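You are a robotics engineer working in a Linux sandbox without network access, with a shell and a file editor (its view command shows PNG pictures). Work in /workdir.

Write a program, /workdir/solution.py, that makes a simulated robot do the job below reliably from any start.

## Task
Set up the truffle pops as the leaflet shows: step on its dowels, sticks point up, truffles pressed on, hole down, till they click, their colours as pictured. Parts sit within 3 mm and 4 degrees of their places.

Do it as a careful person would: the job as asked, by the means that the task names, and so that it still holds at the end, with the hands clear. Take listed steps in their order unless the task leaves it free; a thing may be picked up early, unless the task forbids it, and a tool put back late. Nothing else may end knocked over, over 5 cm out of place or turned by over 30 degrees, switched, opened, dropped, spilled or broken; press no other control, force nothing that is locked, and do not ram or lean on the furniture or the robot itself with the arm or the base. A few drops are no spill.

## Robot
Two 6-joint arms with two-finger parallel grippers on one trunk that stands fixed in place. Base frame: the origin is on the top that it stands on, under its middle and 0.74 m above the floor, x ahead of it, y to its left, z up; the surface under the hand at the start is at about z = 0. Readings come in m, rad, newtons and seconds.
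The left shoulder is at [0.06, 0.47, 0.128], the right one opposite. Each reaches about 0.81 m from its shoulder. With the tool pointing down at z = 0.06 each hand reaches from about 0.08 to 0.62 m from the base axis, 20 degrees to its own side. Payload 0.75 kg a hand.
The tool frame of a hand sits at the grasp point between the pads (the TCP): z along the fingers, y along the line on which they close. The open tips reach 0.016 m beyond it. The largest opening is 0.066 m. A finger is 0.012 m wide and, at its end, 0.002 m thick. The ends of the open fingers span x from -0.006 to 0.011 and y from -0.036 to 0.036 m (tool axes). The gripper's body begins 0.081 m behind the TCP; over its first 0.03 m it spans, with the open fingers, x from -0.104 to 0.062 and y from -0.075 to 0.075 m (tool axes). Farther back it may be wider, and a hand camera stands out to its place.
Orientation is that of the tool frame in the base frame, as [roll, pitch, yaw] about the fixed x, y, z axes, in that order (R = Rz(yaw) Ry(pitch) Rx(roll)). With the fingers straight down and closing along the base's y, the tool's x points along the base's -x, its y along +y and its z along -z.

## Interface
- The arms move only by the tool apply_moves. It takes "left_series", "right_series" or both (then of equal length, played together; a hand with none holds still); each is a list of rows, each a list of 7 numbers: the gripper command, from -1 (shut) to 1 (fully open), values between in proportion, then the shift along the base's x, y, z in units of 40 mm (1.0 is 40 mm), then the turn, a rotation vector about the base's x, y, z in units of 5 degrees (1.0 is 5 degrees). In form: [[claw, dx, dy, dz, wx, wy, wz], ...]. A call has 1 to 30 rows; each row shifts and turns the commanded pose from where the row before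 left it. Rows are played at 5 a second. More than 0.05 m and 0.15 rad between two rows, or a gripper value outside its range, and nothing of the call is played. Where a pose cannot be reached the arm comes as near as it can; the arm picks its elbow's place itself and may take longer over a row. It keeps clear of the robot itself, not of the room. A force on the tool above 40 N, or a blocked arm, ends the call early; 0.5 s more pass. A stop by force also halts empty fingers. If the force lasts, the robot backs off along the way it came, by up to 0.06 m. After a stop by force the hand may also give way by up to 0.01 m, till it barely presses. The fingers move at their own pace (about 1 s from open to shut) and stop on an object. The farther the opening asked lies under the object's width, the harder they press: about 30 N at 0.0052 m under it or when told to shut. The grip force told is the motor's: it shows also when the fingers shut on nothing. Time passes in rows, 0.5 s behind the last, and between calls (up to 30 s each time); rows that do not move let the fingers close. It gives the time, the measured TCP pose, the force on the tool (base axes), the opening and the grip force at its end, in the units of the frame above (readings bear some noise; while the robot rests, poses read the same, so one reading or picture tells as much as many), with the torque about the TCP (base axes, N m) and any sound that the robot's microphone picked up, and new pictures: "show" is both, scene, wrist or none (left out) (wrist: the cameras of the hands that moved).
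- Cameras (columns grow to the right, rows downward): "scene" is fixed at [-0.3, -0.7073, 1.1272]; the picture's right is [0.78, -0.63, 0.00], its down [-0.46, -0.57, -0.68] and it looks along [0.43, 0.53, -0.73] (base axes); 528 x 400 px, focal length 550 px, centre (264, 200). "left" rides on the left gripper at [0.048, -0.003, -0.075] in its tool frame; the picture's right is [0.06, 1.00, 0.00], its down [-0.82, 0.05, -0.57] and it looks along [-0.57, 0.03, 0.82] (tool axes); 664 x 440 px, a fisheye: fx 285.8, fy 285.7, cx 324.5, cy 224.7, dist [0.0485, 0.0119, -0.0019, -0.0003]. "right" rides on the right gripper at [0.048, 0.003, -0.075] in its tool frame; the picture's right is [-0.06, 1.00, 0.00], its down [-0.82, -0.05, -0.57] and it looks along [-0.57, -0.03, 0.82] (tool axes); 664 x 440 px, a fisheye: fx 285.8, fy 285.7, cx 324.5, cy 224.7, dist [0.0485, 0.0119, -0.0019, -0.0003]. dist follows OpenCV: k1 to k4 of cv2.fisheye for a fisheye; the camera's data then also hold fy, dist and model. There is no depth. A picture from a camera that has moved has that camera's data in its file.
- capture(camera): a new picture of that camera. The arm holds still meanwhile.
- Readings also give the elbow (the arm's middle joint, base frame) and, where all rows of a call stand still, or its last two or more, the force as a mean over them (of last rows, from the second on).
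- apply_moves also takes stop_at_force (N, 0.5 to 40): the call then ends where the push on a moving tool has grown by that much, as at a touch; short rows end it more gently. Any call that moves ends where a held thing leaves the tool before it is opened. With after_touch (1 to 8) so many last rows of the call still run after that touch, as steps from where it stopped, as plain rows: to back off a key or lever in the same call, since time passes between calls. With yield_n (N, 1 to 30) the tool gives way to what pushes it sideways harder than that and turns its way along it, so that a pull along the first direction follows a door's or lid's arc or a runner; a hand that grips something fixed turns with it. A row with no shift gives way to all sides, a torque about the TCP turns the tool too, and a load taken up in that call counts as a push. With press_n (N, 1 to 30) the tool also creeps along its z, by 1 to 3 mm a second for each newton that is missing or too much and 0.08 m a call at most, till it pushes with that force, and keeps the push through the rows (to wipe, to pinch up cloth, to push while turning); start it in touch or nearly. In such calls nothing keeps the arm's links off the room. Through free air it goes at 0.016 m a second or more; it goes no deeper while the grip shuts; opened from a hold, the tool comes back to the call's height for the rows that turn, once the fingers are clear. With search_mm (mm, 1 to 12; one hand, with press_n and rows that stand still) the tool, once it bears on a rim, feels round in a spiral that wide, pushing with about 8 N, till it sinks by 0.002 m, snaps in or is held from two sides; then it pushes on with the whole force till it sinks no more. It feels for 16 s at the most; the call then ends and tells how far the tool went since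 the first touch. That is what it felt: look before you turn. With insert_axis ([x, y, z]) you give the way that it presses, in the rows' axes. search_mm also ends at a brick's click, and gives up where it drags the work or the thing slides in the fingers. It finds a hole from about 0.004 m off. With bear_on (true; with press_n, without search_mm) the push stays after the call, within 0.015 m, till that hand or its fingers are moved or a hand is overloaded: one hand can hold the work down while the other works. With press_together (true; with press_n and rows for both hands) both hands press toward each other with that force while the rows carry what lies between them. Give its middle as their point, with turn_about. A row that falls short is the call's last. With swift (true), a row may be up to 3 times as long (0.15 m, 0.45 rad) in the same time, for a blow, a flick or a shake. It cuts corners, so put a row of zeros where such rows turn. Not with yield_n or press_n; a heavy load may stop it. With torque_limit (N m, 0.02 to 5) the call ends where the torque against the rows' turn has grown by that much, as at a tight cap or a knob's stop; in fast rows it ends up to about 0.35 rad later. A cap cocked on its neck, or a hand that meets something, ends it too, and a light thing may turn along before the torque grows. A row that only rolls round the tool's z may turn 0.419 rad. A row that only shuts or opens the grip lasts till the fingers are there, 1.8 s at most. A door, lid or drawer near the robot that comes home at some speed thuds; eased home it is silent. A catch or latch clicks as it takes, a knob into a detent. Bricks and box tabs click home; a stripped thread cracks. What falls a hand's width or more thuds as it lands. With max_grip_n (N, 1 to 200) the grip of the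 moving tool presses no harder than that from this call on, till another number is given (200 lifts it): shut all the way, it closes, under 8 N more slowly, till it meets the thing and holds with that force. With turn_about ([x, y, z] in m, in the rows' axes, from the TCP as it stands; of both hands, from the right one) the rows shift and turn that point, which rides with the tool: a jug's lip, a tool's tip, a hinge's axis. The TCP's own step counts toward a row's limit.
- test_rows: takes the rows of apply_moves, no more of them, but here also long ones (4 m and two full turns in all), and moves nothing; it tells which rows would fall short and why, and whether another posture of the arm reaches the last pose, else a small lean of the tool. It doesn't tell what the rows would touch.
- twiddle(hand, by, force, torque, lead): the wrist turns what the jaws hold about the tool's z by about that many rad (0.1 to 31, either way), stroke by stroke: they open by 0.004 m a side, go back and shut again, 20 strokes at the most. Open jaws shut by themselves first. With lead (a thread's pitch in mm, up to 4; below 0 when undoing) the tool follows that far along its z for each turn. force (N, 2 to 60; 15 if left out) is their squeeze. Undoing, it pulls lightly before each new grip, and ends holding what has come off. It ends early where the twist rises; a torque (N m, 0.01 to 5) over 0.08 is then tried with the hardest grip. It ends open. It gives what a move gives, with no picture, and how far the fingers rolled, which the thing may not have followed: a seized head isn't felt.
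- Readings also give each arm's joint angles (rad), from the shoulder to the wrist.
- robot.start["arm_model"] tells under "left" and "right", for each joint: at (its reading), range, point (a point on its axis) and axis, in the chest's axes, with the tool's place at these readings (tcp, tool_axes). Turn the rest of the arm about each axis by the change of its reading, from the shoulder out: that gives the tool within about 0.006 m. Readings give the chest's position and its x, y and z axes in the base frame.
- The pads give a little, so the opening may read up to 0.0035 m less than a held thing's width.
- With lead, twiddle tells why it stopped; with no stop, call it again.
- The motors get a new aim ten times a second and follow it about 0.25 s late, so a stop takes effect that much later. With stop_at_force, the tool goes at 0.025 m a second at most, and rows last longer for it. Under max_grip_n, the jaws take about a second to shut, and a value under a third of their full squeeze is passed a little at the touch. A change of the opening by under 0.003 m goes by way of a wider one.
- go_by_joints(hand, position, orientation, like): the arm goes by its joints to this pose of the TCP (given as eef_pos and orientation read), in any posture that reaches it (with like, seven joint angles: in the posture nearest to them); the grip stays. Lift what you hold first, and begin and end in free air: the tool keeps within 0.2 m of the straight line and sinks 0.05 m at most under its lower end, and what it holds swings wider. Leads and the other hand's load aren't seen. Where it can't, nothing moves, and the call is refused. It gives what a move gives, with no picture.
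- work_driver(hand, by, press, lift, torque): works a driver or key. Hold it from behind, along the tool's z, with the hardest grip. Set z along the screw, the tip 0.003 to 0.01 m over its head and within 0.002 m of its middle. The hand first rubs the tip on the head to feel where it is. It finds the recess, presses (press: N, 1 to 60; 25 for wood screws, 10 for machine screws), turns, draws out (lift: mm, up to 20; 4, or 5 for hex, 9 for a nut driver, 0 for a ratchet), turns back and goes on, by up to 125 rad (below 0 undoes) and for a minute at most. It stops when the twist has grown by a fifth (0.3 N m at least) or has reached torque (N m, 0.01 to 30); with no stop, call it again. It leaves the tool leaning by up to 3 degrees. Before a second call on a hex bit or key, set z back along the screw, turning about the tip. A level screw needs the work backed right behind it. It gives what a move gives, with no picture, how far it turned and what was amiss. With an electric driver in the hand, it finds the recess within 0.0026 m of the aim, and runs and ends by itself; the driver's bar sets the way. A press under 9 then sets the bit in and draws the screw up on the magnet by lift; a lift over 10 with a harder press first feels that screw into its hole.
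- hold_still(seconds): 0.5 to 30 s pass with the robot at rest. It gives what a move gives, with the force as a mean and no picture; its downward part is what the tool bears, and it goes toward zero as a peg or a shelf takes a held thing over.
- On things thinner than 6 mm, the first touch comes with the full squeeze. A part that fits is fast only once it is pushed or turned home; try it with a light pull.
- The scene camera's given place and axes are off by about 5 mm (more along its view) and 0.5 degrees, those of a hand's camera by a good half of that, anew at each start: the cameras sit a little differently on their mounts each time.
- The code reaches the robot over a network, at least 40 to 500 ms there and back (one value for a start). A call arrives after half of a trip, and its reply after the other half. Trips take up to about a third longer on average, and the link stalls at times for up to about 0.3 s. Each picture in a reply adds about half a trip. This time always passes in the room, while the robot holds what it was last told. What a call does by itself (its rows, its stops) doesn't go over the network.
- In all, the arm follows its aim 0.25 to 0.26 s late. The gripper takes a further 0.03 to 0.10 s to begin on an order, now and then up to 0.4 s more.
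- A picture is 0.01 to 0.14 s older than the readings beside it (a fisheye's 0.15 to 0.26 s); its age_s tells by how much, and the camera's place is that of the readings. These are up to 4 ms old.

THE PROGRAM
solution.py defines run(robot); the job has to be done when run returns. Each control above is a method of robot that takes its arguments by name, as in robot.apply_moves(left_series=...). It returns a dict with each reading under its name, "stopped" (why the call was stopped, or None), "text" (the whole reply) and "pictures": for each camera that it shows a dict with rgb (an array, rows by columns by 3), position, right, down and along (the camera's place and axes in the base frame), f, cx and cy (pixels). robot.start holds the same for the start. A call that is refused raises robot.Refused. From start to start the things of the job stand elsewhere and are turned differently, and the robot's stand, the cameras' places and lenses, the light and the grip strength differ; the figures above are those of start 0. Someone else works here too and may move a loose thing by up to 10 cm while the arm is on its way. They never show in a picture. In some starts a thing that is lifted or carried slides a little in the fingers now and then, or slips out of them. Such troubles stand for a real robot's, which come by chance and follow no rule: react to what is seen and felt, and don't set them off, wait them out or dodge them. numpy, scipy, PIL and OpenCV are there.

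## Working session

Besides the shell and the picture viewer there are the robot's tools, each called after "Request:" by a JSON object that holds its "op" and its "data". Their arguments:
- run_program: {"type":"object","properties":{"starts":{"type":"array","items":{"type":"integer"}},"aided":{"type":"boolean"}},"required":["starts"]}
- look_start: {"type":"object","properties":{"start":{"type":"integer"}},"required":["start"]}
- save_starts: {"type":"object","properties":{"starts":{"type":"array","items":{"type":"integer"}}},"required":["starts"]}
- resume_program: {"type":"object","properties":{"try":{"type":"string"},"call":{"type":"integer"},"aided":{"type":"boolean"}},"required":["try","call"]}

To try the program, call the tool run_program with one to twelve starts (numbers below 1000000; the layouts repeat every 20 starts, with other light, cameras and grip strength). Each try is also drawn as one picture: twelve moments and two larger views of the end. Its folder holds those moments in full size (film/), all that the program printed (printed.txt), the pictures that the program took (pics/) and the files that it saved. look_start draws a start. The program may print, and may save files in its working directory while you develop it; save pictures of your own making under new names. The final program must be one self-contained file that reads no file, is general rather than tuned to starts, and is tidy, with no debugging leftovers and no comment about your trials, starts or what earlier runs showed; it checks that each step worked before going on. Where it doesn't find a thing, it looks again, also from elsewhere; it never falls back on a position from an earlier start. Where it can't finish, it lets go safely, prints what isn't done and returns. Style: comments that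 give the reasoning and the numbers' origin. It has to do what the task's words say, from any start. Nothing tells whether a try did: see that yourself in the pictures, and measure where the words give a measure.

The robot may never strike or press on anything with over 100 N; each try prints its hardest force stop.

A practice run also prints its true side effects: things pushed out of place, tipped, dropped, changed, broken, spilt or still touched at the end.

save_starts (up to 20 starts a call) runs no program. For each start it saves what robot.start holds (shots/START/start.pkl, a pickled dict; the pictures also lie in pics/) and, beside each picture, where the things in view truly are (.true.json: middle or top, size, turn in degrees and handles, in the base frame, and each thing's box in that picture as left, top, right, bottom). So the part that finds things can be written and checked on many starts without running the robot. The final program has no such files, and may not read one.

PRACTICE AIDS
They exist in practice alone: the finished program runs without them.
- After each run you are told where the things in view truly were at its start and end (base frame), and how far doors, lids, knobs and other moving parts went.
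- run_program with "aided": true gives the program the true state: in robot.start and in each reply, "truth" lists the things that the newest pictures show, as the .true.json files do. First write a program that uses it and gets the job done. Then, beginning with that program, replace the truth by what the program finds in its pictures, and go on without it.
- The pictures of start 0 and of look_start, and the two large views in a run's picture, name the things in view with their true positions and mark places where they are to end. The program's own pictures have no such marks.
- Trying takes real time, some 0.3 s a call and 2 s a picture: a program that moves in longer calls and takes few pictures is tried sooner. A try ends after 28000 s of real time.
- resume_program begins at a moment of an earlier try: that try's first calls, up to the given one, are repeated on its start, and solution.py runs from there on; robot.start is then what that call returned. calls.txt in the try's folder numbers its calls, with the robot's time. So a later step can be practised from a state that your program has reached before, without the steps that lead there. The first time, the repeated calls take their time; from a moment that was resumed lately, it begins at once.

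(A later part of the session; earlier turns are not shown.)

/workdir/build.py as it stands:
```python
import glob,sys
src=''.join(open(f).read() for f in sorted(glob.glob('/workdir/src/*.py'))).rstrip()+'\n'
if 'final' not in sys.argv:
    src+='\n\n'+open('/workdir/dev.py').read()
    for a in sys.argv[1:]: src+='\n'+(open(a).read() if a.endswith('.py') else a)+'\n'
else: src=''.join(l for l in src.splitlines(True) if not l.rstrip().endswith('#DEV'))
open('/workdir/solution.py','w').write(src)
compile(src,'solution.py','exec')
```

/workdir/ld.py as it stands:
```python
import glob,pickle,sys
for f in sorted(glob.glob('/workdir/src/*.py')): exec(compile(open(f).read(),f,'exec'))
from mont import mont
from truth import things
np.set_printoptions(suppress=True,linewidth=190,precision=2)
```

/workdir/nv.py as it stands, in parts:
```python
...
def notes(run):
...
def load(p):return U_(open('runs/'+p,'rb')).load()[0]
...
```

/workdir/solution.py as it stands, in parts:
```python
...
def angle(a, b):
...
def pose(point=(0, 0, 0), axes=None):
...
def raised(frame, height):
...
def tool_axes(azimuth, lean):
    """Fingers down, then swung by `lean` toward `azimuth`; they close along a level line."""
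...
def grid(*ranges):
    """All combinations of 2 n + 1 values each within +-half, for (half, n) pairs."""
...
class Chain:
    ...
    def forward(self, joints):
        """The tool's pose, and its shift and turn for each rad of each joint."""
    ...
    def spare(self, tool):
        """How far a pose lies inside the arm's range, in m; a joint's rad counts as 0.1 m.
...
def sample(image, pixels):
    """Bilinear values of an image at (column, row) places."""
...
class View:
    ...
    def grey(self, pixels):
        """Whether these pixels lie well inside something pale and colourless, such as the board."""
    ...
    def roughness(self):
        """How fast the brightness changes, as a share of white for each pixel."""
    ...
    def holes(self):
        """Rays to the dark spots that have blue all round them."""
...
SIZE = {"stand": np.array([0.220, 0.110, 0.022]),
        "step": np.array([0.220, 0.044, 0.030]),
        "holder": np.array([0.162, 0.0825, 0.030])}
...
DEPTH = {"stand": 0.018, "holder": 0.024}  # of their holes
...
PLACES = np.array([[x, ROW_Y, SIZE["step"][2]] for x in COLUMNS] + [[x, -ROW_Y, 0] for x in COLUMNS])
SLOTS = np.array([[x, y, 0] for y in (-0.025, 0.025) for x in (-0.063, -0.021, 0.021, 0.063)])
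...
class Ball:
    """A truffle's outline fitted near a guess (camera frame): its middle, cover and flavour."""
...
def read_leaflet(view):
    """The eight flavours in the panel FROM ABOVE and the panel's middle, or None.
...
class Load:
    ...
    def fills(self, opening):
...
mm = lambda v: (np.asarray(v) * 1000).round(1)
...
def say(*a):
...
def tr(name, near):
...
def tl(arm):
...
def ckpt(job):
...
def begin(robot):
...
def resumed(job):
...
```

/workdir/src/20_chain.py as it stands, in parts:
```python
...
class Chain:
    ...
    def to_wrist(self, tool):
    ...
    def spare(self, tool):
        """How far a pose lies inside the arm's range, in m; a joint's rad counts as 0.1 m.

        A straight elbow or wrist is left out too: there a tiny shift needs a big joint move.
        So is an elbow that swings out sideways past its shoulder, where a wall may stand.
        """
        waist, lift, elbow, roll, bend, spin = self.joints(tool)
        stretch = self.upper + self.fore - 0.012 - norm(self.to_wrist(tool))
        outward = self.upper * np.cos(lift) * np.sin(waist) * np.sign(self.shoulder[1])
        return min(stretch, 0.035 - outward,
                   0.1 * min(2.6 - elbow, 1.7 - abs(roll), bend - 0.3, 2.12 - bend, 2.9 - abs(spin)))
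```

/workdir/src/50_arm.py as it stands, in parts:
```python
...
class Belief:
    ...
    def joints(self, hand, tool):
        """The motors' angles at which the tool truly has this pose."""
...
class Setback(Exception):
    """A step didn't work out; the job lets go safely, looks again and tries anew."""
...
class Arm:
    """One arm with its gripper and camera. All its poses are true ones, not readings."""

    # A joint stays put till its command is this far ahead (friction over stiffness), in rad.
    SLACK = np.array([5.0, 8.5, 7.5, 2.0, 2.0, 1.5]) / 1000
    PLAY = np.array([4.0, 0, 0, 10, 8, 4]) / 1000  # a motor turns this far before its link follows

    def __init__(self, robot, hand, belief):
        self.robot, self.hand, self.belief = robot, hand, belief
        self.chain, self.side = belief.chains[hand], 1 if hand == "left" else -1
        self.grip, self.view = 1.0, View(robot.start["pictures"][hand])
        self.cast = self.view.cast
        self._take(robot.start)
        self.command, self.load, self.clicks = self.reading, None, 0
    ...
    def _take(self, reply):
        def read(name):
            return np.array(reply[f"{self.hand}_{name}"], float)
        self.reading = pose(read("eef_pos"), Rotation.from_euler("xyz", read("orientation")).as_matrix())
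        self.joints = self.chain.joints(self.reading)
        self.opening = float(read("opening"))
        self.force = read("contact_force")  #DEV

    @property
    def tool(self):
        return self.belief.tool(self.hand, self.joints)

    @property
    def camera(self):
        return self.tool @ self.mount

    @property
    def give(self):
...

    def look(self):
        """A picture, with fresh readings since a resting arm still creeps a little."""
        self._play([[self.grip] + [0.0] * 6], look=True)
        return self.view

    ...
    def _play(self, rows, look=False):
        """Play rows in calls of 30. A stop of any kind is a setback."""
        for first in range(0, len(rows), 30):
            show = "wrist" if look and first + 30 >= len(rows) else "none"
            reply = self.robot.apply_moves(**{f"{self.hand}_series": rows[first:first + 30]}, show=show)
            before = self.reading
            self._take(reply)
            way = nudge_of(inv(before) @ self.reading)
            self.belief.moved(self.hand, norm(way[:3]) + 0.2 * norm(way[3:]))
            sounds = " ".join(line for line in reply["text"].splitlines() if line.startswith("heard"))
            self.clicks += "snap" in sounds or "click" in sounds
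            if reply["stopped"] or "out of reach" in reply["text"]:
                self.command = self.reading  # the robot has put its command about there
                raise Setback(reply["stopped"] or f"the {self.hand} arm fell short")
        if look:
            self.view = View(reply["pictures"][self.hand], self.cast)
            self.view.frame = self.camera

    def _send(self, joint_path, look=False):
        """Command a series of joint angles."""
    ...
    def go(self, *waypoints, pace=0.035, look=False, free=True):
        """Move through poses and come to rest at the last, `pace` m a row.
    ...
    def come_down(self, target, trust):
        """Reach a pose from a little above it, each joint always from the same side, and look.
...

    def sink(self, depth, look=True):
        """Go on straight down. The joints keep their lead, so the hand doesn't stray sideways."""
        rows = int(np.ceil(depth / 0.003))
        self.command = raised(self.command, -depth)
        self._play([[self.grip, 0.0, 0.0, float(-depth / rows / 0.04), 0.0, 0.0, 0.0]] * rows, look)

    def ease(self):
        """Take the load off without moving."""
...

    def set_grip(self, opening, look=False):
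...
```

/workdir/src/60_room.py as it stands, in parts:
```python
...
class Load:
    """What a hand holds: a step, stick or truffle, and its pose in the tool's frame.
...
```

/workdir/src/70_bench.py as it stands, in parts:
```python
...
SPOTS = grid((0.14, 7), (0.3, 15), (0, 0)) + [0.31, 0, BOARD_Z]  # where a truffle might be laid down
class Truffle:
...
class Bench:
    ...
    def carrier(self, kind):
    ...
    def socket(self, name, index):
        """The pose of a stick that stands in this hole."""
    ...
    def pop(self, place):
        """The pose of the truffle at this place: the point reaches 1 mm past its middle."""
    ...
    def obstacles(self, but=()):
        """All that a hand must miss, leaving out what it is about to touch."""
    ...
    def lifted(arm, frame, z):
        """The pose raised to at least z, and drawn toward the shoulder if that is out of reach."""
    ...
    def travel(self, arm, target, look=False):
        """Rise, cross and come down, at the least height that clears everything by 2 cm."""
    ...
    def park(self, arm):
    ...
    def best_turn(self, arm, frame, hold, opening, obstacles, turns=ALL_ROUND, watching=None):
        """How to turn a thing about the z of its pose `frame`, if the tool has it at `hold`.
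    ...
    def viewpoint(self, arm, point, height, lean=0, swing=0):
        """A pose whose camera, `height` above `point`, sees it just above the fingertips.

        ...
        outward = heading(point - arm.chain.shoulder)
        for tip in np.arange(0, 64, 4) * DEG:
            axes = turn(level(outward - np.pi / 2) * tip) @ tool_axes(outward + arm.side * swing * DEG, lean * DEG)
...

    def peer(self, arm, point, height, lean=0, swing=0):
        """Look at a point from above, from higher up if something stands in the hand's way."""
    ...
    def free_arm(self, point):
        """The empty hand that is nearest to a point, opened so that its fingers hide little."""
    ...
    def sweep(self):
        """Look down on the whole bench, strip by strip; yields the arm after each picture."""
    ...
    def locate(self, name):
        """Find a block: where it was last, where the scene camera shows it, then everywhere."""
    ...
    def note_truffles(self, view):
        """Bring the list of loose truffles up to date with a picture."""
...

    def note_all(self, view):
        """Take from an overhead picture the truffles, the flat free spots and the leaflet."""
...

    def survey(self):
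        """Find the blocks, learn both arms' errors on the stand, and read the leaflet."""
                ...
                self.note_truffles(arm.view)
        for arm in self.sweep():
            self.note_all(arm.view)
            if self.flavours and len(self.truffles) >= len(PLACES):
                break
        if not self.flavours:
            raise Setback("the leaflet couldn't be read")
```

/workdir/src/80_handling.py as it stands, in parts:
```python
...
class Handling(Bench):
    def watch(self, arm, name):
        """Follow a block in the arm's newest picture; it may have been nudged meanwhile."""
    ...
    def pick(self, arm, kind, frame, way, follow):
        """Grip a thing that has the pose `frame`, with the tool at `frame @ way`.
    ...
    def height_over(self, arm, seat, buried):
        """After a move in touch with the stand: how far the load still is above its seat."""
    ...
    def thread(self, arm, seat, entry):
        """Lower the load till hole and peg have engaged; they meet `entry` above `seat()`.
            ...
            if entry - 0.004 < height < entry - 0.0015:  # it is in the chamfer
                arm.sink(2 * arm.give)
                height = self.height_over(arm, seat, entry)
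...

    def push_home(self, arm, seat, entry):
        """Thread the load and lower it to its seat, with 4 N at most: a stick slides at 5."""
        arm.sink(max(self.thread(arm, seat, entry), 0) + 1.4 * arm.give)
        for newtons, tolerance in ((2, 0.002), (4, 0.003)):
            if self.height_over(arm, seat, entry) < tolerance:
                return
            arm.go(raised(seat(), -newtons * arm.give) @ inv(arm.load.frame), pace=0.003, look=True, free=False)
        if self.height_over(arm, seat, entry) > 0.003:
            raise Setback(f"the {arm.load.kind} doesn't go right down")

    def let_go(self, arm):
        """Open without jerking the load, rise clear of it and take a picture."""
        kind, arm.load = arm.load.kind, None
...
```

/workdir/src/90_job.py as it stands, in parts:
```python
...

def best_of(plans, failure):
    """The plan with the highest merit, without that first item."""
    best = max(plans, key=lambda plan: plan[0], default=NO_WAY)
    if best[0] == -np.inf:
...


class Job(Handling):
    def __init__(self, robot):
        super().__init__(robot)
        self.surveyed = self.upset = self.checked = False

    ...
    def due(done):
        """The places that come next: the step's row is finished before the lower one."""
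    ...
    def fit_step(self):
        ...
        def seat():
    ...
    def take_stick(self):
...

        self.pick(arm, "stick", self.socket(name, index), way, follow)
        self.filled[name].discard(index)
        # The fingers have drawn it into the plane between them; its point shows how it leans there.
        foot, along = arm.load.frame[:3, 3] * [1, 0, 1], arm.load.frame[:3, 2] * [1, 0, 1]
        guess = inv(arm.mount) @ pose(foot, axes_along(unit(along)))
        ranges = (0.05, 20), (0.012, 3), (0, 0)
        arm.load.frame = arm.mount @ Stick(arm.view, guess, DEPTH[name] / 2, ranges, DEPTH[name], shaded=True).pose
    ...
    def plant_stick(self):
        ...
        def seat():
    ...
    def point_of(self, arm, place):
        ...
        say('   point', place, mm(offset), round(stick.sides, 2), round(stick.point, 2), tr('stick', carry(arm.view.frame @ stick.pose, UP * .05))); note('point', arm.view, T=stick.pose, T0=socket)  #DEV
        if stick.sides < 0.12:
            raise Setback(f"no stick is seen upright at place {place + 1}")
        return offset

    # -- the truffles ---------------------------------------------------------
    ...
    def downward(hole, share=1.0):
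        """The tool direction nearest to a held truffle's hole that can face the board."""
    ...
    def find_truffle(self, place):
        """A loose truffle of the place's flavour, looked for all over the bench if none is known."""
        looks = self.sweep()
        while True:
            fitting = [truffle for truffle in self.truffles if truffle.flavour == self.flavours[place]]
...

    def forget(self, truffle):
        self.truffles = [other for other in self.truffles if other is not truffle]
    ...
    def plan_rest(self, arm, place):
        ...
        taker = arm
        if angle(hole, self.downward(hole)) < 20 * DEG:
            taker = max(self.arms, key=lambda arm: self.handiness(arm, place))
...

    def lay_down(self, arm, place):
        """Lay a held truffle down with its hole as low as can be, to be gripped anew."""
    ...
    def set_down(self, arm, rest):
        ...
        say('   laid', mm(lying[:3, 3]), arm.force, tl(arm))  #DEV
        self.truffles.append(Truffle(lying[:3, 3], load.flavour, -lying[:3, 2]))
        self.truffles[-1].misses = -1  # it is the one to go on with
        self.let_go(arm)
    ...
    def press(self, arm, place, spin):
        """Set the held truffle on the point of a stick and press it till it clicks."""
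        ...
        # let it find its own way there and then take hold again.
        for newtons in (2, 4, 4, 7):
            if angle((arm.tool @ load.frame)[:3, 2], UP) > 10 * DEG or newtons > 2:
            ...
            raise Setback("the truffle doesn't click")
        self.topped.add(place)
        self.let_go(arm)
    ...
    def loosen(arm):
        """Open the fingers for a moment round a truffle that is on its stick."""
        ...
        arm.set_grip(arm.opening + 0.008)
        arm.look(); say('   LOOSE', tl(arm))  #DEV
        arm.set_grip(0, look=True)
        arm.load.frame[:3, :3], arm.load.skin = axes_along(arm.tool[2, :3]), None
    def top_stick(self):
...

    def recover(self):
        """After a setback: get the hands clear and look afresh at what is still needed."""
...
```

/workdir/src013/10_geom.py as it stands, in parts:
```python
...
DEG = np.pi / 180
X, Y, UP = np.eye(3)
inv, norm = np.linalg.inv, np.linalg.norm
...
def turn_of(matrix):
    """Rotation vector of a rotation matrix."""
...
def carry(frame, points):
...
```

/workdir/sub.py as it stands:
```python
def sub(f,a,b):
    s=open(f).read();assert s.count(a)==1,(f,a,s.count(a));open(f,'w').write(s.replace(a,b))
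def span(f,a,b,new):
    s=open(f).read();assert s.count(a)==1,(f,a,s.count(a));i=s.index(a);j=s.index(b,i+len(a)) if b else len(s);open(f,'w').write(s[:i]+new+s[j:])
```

```bash
cd /workdir
for s in 0 1 2 3 7 9 10 14; do grep -h " over \|POP" runs/013_start$s/log.txt | grep -B1 POP | grep -v '^--' | sed 's/  */ /g; s/\[ /[/g' | awk '/over/{o=$4" "$5} /POP/{printf "(%s] %s) ", o, $NF}'; echo; done; python3 - <<'E'
import json,glob
f=glob.glob('/workdir/shots/0/**/*scene*.true.json',recursive=True)[0]
d=json.load(open(f));print(json.dumps(d)[:1500])
E
```

```text
([-0.9 0.8] tilt2) ([-0.6 1.5] tilt2) ([1.3 -0.2] tilt2) ([-0.8 -0.3] tilt2) ([0.5 1.5] tilt2) ([1.8 0.2] tilt2) ([1.1 -0.1] None) ([1.1 0.3] tilt2) 
([0.8 -2.3] None) ([0.6 2.8] tilt5) ([2.8 -2.6] tilt5) ([0.4 3.5] tilt5) ([0.9 0.7] tilt5) ([8.9 1.1] tilt4) ([1.6 -0.3] tilt5) ([2.2 1.] tilt3) 

([3.1 0.7] tilt2) ([4.2 -0.8] tilt2) ([3.8 1.4] tilt2) ([4.2 -1.6] tilt2) 
([0.8 -0.2] None) ([0.6 2.1] tilt2) ([-0.2 1.2] tilt2) ([1.6 1.1] tilt3) ([0.4 1.1] tilt2) ([1. 4.] tilt2) 
([-1.2 2.1] None) ([-0.5 1.7] None) ([-0.4 -2.2] tilt3) ([-1.8 2.4] tilt3) ([1.5 4.5] tilt3) ([-0.9 3.1] tilt2) ([2.7 1.8] tilt3) ([0.5 2.] tilt2) 
([0.9 0.8] tilt2) 
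{"time_s": 0.0, "things": [{"name": "pop stand", "centre": [0.2, 0.093, 0.034], "size": [0.22, 0.11, 0.04], "yaw": -141.0, "tilt": 0, "foot_top_z": [0.014, 0.054], "box": [183, 188, 246, 263]}, {"name": "upper step", "centre": [0.461, 0.28, 0.029], "size": [0.22, 0.044, 0.03], "yaw": 89.0, "tilt": 0, "foot_top_z": [0.014, 0.044], "box": [223, 120, 278, 171]}, {"name": "pop stick", "centre": [0.309, 0.363, 0.07], "size": [0.005, 0.005, 0.1], "yaw": -90.0, "tilt": 0, "foot_top_z": [0.02, 0.12], "box": [188, 128, 193, 149]}, {"name": "pop stick", "centre": [0.309, 0.321, 0.07], "size": [0.005, 0.005, 0.1], "yaw": -90.0, "tilt": 0, "foot_top_z": [0.02, 0.12], "box": [197, 135, 201, 157]}, {"name": "pop stick", "centre": [0.309, 0.279, 0.07], "size": [0.005, 0.005, 0.1], "yaw": -90.0, "tilt": 0, "foot_top_z": [0.02, 0.12], "box": [206, 143, 209, 164]}, {"name": "pop stick", "centre": [0.309, 0.237, 0.07], "size": [0.005, 0.005, 0.1], "yaw": -90.0, "tilt": 0, "foot_top_z": [0.02, 0.12], "box": [215, 151, 218, 172]}, {"name": "pop stick", "centre": [0.359, 0.363, 0.07], "size": [0.005, 0.005, 0.1], "yaw": -90.0, "tilt": 0, "foot_top_z": [0.02, 0.12], "box": [203, 121, 206, 142]}, {"name": "pop stick", "centre": [0.359, 0.321, 0.07], "size": [0.005, 0.005, 0.1], "yaw": -90.0, "tilt": 0, "foot_top_z": [0.02, 0.12], "box": [211, 128, 215, 149]}, {"name": "pop stick", "centre": [0.359, 0.279, 0.07], "size": [0.005, 0.005, 0.1], "yaw": -90.0, "tilt": 0, "foot_top_z": [0.02, 0.12], "box":
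```

```bash
cd /workdir && cat > sl.py <<'E'
from nv import *
import re
for run in sorted(glob.glob(f'runs/{sys.argv[1]}_*')):
    run=run[5:];o=[];log=open(f'runs/{run}/log.txt').read()
    for n in notes(run):
        if n['tag']=='load':
            c=int(n['id'][:4])
            if re.search(r'\[%d \d+\] +(over|MISSED)'%c,log) or re.search(r'\[%d \d+\] +MISSED'%(c-1),log):continue
            p=UP*Load.GRIP[n['kind']][0];d=norm(carry(n['T'],p)-carry(n['T0'],p));r=norm(turn_of((inv(n['T'])@n['T0'])[:3,:3]))/DEG
            if d>.0018 or r>4:o.append(f"{c}{n['kind'][:3]}:{d*1e3:.0f}/{r:.0f}")
    print(run,*o)
E
python3 sl.py 013; python3 sl.py 012
```

```text
013_start0 59sti:2/1 61sti:2/1 178tru:6/0 217tru:2/0
013_start1 37ste:2/0 74sti:2/1 220tru:6/0 258tru:16/0
013_start10 259tru:2/0
013_start14 273tru:5/0 310tru:2/0
013_start2 28ste:6/4 30ste:5/3 31ste:2/0 256tru:4/0
013_start3 31ste:2/0 33ste:2/0 261tru:2/0 390tru:8/0 531tru:2/0
013_start7 32ste:2/0 33ste:6/3 35ste:6/3
013_start9 47sti:2/1 49sti:3/0 134sti:2/1 288tru:3/0 312tru:4/0 396tru:3/0Traceback (most recent call last):
  File "/workdir/sl.py", line 5, in <module>
    for n in notes(run):
             ~~~~~^^^^^
  File "/workdir/nv.py", line 3, in notes
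    f=open(f'runs/{run}/notes.pkl','rb');N=[]
FileNotFoundError: [Errno 2] No such file or directory: 'runs/012_start10/notes.pkl'
```

```bash
cd /workdir && cat > e.py <<'E'
from sub import *
f='src/50_arm.py'
span(f,'''    @property
    def give(self):''','    def look(self)','')
span(f,'    def sink(self','    def ease','''    def sink(self, depth, newtons=0.0, look=True):
        """Go on straight down, and then press. The joints keep their lead, so the hand doesn't stray.

        To press, each joint's command goes ahead by its share of the load. A command that
        merely lay lower would also drag the hand toward the shoulder.
        """
        path = [self.chain.joints(raised(self.command, -d)) for d in np.linspace(0, depth, int(depth / 0.003) + 2)]
        bend = self.chain.forward(self.joints)[1][2] / self.STIFFNESS
        self._send(path[1:] + [path[-1] - bend * n for n in np.linspace(0, newtons, int(newtons) + 2)[1:]], look)

''')
sub(f,'''    PLAY = np.array([4.0''','''    STIFFNESS = 160  # N m / rad
    PLAY = np.array([4.0''')
sub(f,'''            reply = self.robot.apply_moves(**{f"{self.hand}_series": rows[first:first + 30]}, show=show)
''','''            try:
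                reply = self.robot.apply_moves(**{f"{self.hand}_series": rows[first:first + 30]}, show=show)
            except self.robot.Refused as refusal:
                self.command = self.reading
                raise Setback(f"a move was refused ({refusal})") from refusal
''')
f='src/80_handling.py'
sub(f,"arm.sink(2 * arm.give)","arm.sink(0, newtons=2)")
span(f,'    def push_home(','    def let_go','''    def push_home(self, arm, seat, entry):
        """Thread the load and lower it to its seat, with 4 N at most: a stick slides at 5."""
        height = self.thread(arm, seat, entry)
        for newtons, tolerance in ((1.4, 0.002), (2.5, 0.003), (4, 0.003)):
            arm.sink(max(height, 0), newtons)
            height = self.height_over(arm, seat, entry)
            if height < tolerance:
                return
            arm.go(raised(seat(), height) @ inv(arm.load.frame), pace=0.003, free=False)  # it may be cocked
        raise Setback(f"the {arm.load.kind} doesn't go right down")

''')
f='src/90_job.py'
sub(f,'''        self.truffles.append(Truffle(lying[:3, 3], load.flavour, -lying[:3, 2]))
''','''        hole = -UP if angle(lying[:3, 2], UP) < 22 * DEG else -lying[:3, 2]  # it tips onto the hole's rim
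        self.truffles.append(Truffle(lying[:3, 3], load.flavour, hole))
''')
span(f,'''        for newtons in (2, 4, 4, 7):''','''        self.topped.add(place)''','''        for newtons in (1.5, 3, 4, 7):
            if angle((arm.tool @ load.frame)[:3, 2], UP) > 10 * DEG or newtons > 2:
                self.loosen(arm)
                height = self.height_over(arm, seat, 0)
            if arm.clicks == clicks:
                arm.sink(max(height, 0), newtons)
                height = self.height_over(arm, seat, 0)
            if arm.clicks > clicks:
                break
            if height < -0.004 or newtons == 7:  # beside the stick, or stuck on it
                raise Setback("the truffle doesn't click")
''')
sub(f,'''        arm.look(); say('   LOOSE', tl(arm))  #DEV
''','''        say('   LOOSE')  #DEV
''')
sub(f,'''        if stick.sides < 0.12:
''','''        if stick.sides < 0.12:
            if np.any(angle(arm.view.holes(), carry(socket, UP * DEPTH["stand"])) < DEG):  # the hole is empty
                self.filled["stand"].discard(place)
''')
sub(f,'''        self.pick(arm, "stick", self.socket(name, index), way, follow)
        self.filled[name].discard(index)
''','''        try:
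            self.pick(arm, "stick", self.socket(name, index), way, follow)
        finally:
            if arm.opening < Load.WIDTH["stick"][1]:  # it is taken, or it wasn't there
                self.filled[name].discard(index)
''')
span(f,'''    def recover(self):''',None,'''    def inspect(self):
        """Look at every pop once more; a place that has no truffle after all is done again."""
        def stands(view, place):
            ball = Ball(view, carry(inv(view.frame), self.pop(place)[:3, 3]), 20)
            # The holes' play lets a pop lean by 4 mm, and its size tells its height to about 5.
            near = norm(carry(view.frame, ball.middle) - self.pop(place)[:3, 3]) < 0.014
            say('     stands', place, round(ball.cover, 2), ball.flavour, mm(carry(view.frame, ball.middle) - self.pop(place)[:3, 3]))  #DEV
            return ball.cover > 0.3 and ball.flavour == self.flavours[place] and near

        unseen = set(self.topped)
        for swing, place in itertools.product((0, 50), (5, 2, 0, 7, 1, 6, 3, 4)):
            if place in unseen:
                arm = self.free_arm(self.pop(place)[:3, 3])
                self.peer(arm, self.pop(place)[:3, 3], 0.16, swing=swing)
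                self.watch(arm, "stand")
                unseen = {other for other in unseen if not stands(arm.view, other)}
        self.topped -= unseen
        self.checked = not unseen

    def draw_back(self, arm):
        """Raise a hand clear of the work, from wherever a setback has left it."""
        arm.ease()
        if arm.load and not arm.load.fills(arm.opening):
            print(f"The {arm.load.kind} has slipped out of the {arm.hand} hand.")
            self.stray |= arm.load.kind == "truffle"
            arm.load = None
        if arm.load is None and arm.grip < -0.9:
            arm.set_grip(arm.opening + 0.014)
        if arm.tool[2, 3] < 0.19:
            arm.go(raised(arm.tool, 0.03), pace=0.005, free=False)
            arm.go(self.lifted(arm, arm.tool, 0.21), pace=0.02)

    def recover(self):
        """After a setback: get the hands clear and look afresh at what is still needed."""
        for arm in self.arms:
            self.draw_back(arm)
        if self.surveyed:
            self.locate("stand")
            if not self.step_on and not self.carrier("step"):
                self.locate("step")
            elif self.filled["holder"]:
                self.locate("holder")
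        if self.stray:
            self.search(lambda: len(self.truffles) + len(self.topped) >= len(PLACES))
        self.upset = self.stray = False

    def advance(self):
        if self.upset:
            self.recover()
        elif not self.surveyed:
            self.survey()
            self.surveyed = True
            say('SURVEY', self.flavours, self.panel, len(self.truffles), self.flat.sum(), tr('stand', self.blocks['stand'][:3, 3]))  #DEV
        elif not self.step_on:
            self.fit_step()
        elif self.due(self.filled["stand"]) and self.carrier("truffle"):
            self.lay_down(self.carrier("truffle"))
        elif self.due(self.filled["stand"]):
            self.plant_stick()
        elif self.due(self.topped):
            self.top_stick()
        else:
            self.inspect()

    def undone(self):
        """What is still to do, in words."""
        words = [] if self.step_on else ["the step isn't on its dowels"]
        for part, done in (("stick", self.filled["stand"]), ("truffle", self.topped)):
            words += [f"place {place + 1} has no {part}" for place in range(len(PLACES)) if place not in done]
        return words + ([] if self.checked else ["the pops aren't checked"])

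    def put_away(self, arm):
        """Lay down what can't be fitted: a stick goes back into the holder."""
        if arm.load.kind == "truffle":
            self.lay_down(arm)
            return
        if arm.load.kind == "stick":
            rests = [self.socket("holder", slot) for slot in set(range(len(SLOTS))) - self.filled["holder"]]
        else:
            room = KDTree(self.obstacles()[:, :2]).query(SPOTS[:, :2])[0] * self.flat
            rests = [pose(SPOTS[i] + UP * SIZE["step"][2]) for i in np.argsort(-room)[:3]]
        spin, rest = best_of([(*self.best_turn(arm, rest, arm.load.frame, arm.opening, self.obstacles()), rest)
                              for rest in rests], f"there is nowhere to put the {arm.load.kind}")
        tool = rest @ spin @ inv(arm.load.frame)
        self.travel(arm, raised(tool, 0.04), look=True)
        if arm.load.kind == "stick":
            self.watch(arm, "holder")
        arm.come_down(raised(tool, 0.03), trust=0.8)
        arm.come_down(raised(tool, 0.03), trust=0.5)
        arm.sink(0.03)
        self.let_go(arm)

    def finish(self):
        """Leave both hands empty, open and clear of the work."""
        for arm in sorted(self.arms, key=lambda arm: arm.tool[2, 3]):
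            self.draw_back(arm)
        for arm in self.arms:
            if arm.load:
                self.put_away(arm)
            self.park(arm)


def run(robot):
    robot = begin(robot)  #DEV
    job = Job(robot)
    job = resumed(job)  #DEV
    least, idle = len(job.undone()), 0
    while job.undone() and idle < PATIENCE:
        if ckpt(job): break  #DEV
        try:
            job.advance()
        except Setback as setback:
            print(f"Setback: {setback}.")
            say('SETBACK', setback)  #DEV
            job.upset = True
        least, idle = (len(job.undone()), 0) if len(job.undone()) < least else (least, idle + 1)
    for _ in range(3):
        try:
            job.finish()
            break
        except Setback as setback:
            print(f"Setback: {setback}.")
    print("Not done: " + "; ".join(job.undone()) + "." if job.undone() else "The truffle pops are set up.")
    say('END', job.checked, job.filled, job.topped, 'cpu', time.process_time())  #DEV
''')
sub(f,"self.surveyed = self.upset = self.checked = False","self.surveyed = self.checked = False\n        self.upset = self.stray = False  # after a setback; after a truffle has fallen")
sub(f,'''

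def best_of(''','''
# So many steps may pass without a part being fitted. A truffle that lies hole up takes ten: it
# is turned in three goes, passed to the other hand and pressed on.
PATIENCE = 24


def best_of(''')
sub(f,"def lay_down(self, arm, place):","def lay_down(self, arm, place=None):")
sub(f,"if angle(hole, self.downward(hole)) < 20 * DEG:","if place is not None and angle(hole, self.downward(hole)) < 20 * DEG:")
span(f,'''        looks = self.sweep()
''','''    def forget''','''        def fitting():
            return [truffle for truffle in self.truffles if truffle.flavour == self.flavours[place]]

        if not fitting() and not self.search(fitting):
            raise Setback(f"no {self.flavours[place]} truffle is to be seen")
        return min(fitting(), key=lambda truffle: (truffle.misses, -truffle.middle[1]))

''')
f='src/70_bench.py'
span(f,'''    def note_all(self, view):''','''    def survey''','''    def search(self, enough):
        """Note the truffles, the flat free spots and the leaflet, strip by strip, till `enough()`."""
        for arm in self.sweep():
            view = arm.view
            self.note_truffles(view)
            pixels = view.pixels(SPOTS[:, None] + grid((0.03, 3), (0.03, 3), (0, 0)))
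            smooth = sample(ndimage.maximum_filter(view.roughness(), 11), pixels) < 0.025
            self.flat |= np.all(view.grey(pixels) & smooth, axis=1)
            self.flavours, self.panel = read_leaflet(view) or (self.flavours, self.panel)
            if enough():
                return True
        return False

''')
span(f,'''        for arm in self.sweep():
            self.note_all(arm.view)''','''        if not self.flavours:''','''        self.search(lambda: self.flavours and len(self.truffles) >= len(PLACES))
''')
E
python3 e.py; python3 build.py; python3 -m pyflakes solution.py 2>&1 | head; python3 plan.py 7; cat > t1.py <<'E'
from nv import *
j=load('013_start7/ck/419.pkl')
for a in j.arms:
    for x, y in ((0.16, 0.1), (0.29, 0.1), (0.42, 0.14), (0.44, 0.38), (0.33, 0.38), (0.29, 0.36)):
        print(a.hand,x,y,a.chain.spare(pose([x, a.side * y, 0.23], tool_axes(0, (-12 if x < 0.3 < y else 2) * DEG))))
    print(a.chain.spare(pose([0.30, a.side * 0.42, 0.23], tool_axes(-a.side * 12 * DEG, 10 * DEG))))
a=j.arms[1]
for y in np.arange(-.56,-.15,.05):
    o=[]
    for x in np.arange(.1,.45,.04):
        try:t=j.viewpoint(a,np.array([x,y,.02]),.18);o.append(f'{angle(t[:3,2],-UP)/DEG:3.0f}')
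        except Setback:o.append('  -')
    print(f'{y:.2f}',*o)
E
python3 t1.py
```

```text
python3.13: No module named pyflakes
7 8s step r10(20) lh7>2/35(21) rs2>0/15(24) lh6>2/35(22) rh4>1/35(13) lh5>3/25(26) lh3>6/35(21) rs6>4/5(26) lh2>6/35(21) rs6>5/5(30) lh1>6/35(21) lh0>7/25(26) 
      r>3/12(29,14) r>2/5(28,15) r>1/5(30,15) r>0/12(23,8) r>7/5(27,12) r>6/20(21,8) r>5/20(22,8) r>4/20(20,6)
left 0.16 0.1 0.05347856977150718
left 0.29 0.1 0.047945083757692866
left 0.42 0.14 0.024208177387819885
left 0.44 0.38 0.05464696043646218
left 0.33 0.38 0.02789762158574918
left 0.29 0.36 0.032417998438287327
0.01685589056167829
right 0.16 0.1 0.05349607531421943
right 0.29 0.1 0.0479593903890124
right 0.42 0.14 0.024204423400483566
right 0.44 0.38 0.05468172455039526
right 0.33 0.38 0.027881596361462757
right 0.29 0.36 0.03240757982454472
0.016770506749976717
-0.56   0   0   0   0   0   0   0   0   0
-0.51   0   0   0   0   0   0   0   0   0
-0.46   8   0   0   0   0   0   0   0   0
-0.41   -   -   -  28   0   0   0   0   0
-0.36   -   -   -   -   0   0   0   0   0
-0.31   -   -  32   -   0   0   0   0   0
-0.26   -   -   0   0   0   0   0   0   0
-0.21   0   0   0   0   0   0   0   0   0
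-0.16   0   0   0   0   0   0   0   0   0
```

```bash
cd /workdir && cat > e.py <<'E'
from sub import *
sub('src/70_bench.py',"for tip in np.arange(0, 64, 4) * DEG:","for tip in sorted(np.arange(-48, 64, 4) * DEG, key=abs):")
sub('src/20_chain.py',"return min(stretch, 0.035 - outward,","return min(stretch, 0.035 - outward, norm(self.to_wrist(tool)[:2]) - 0.14,")
sub('src/20_chain.py',"So is an elbow that swings out sideways past its shoulder, where a wall may stand.","So are a hand close to its own upper arm and an elbow that swings out sideways past its\n        shoulder, where a wall may stand.")
E
python3 e.py; python3 t1.py | tail -9; python3 build.py
```

```text
-0.56   8   4   0   0   0   0   0   0   0
-0.51  16  12   4   0   0   0   0   0   0
-0.46  20  12   4   0   0   0   0   0   0
-0.41  32  24  16   4   0   0   0   0   0
-0.36  24  20  12   8   0   0   0   0   0
-0.31  16  12   8   4   0   0   0   0   0
-0.26   8   4   0   0   0   0   0   0   0
-0.21   0   0   0   0   0   0   0   0   0
-0.16   0   0   0   0   0   0   0   0   0
```

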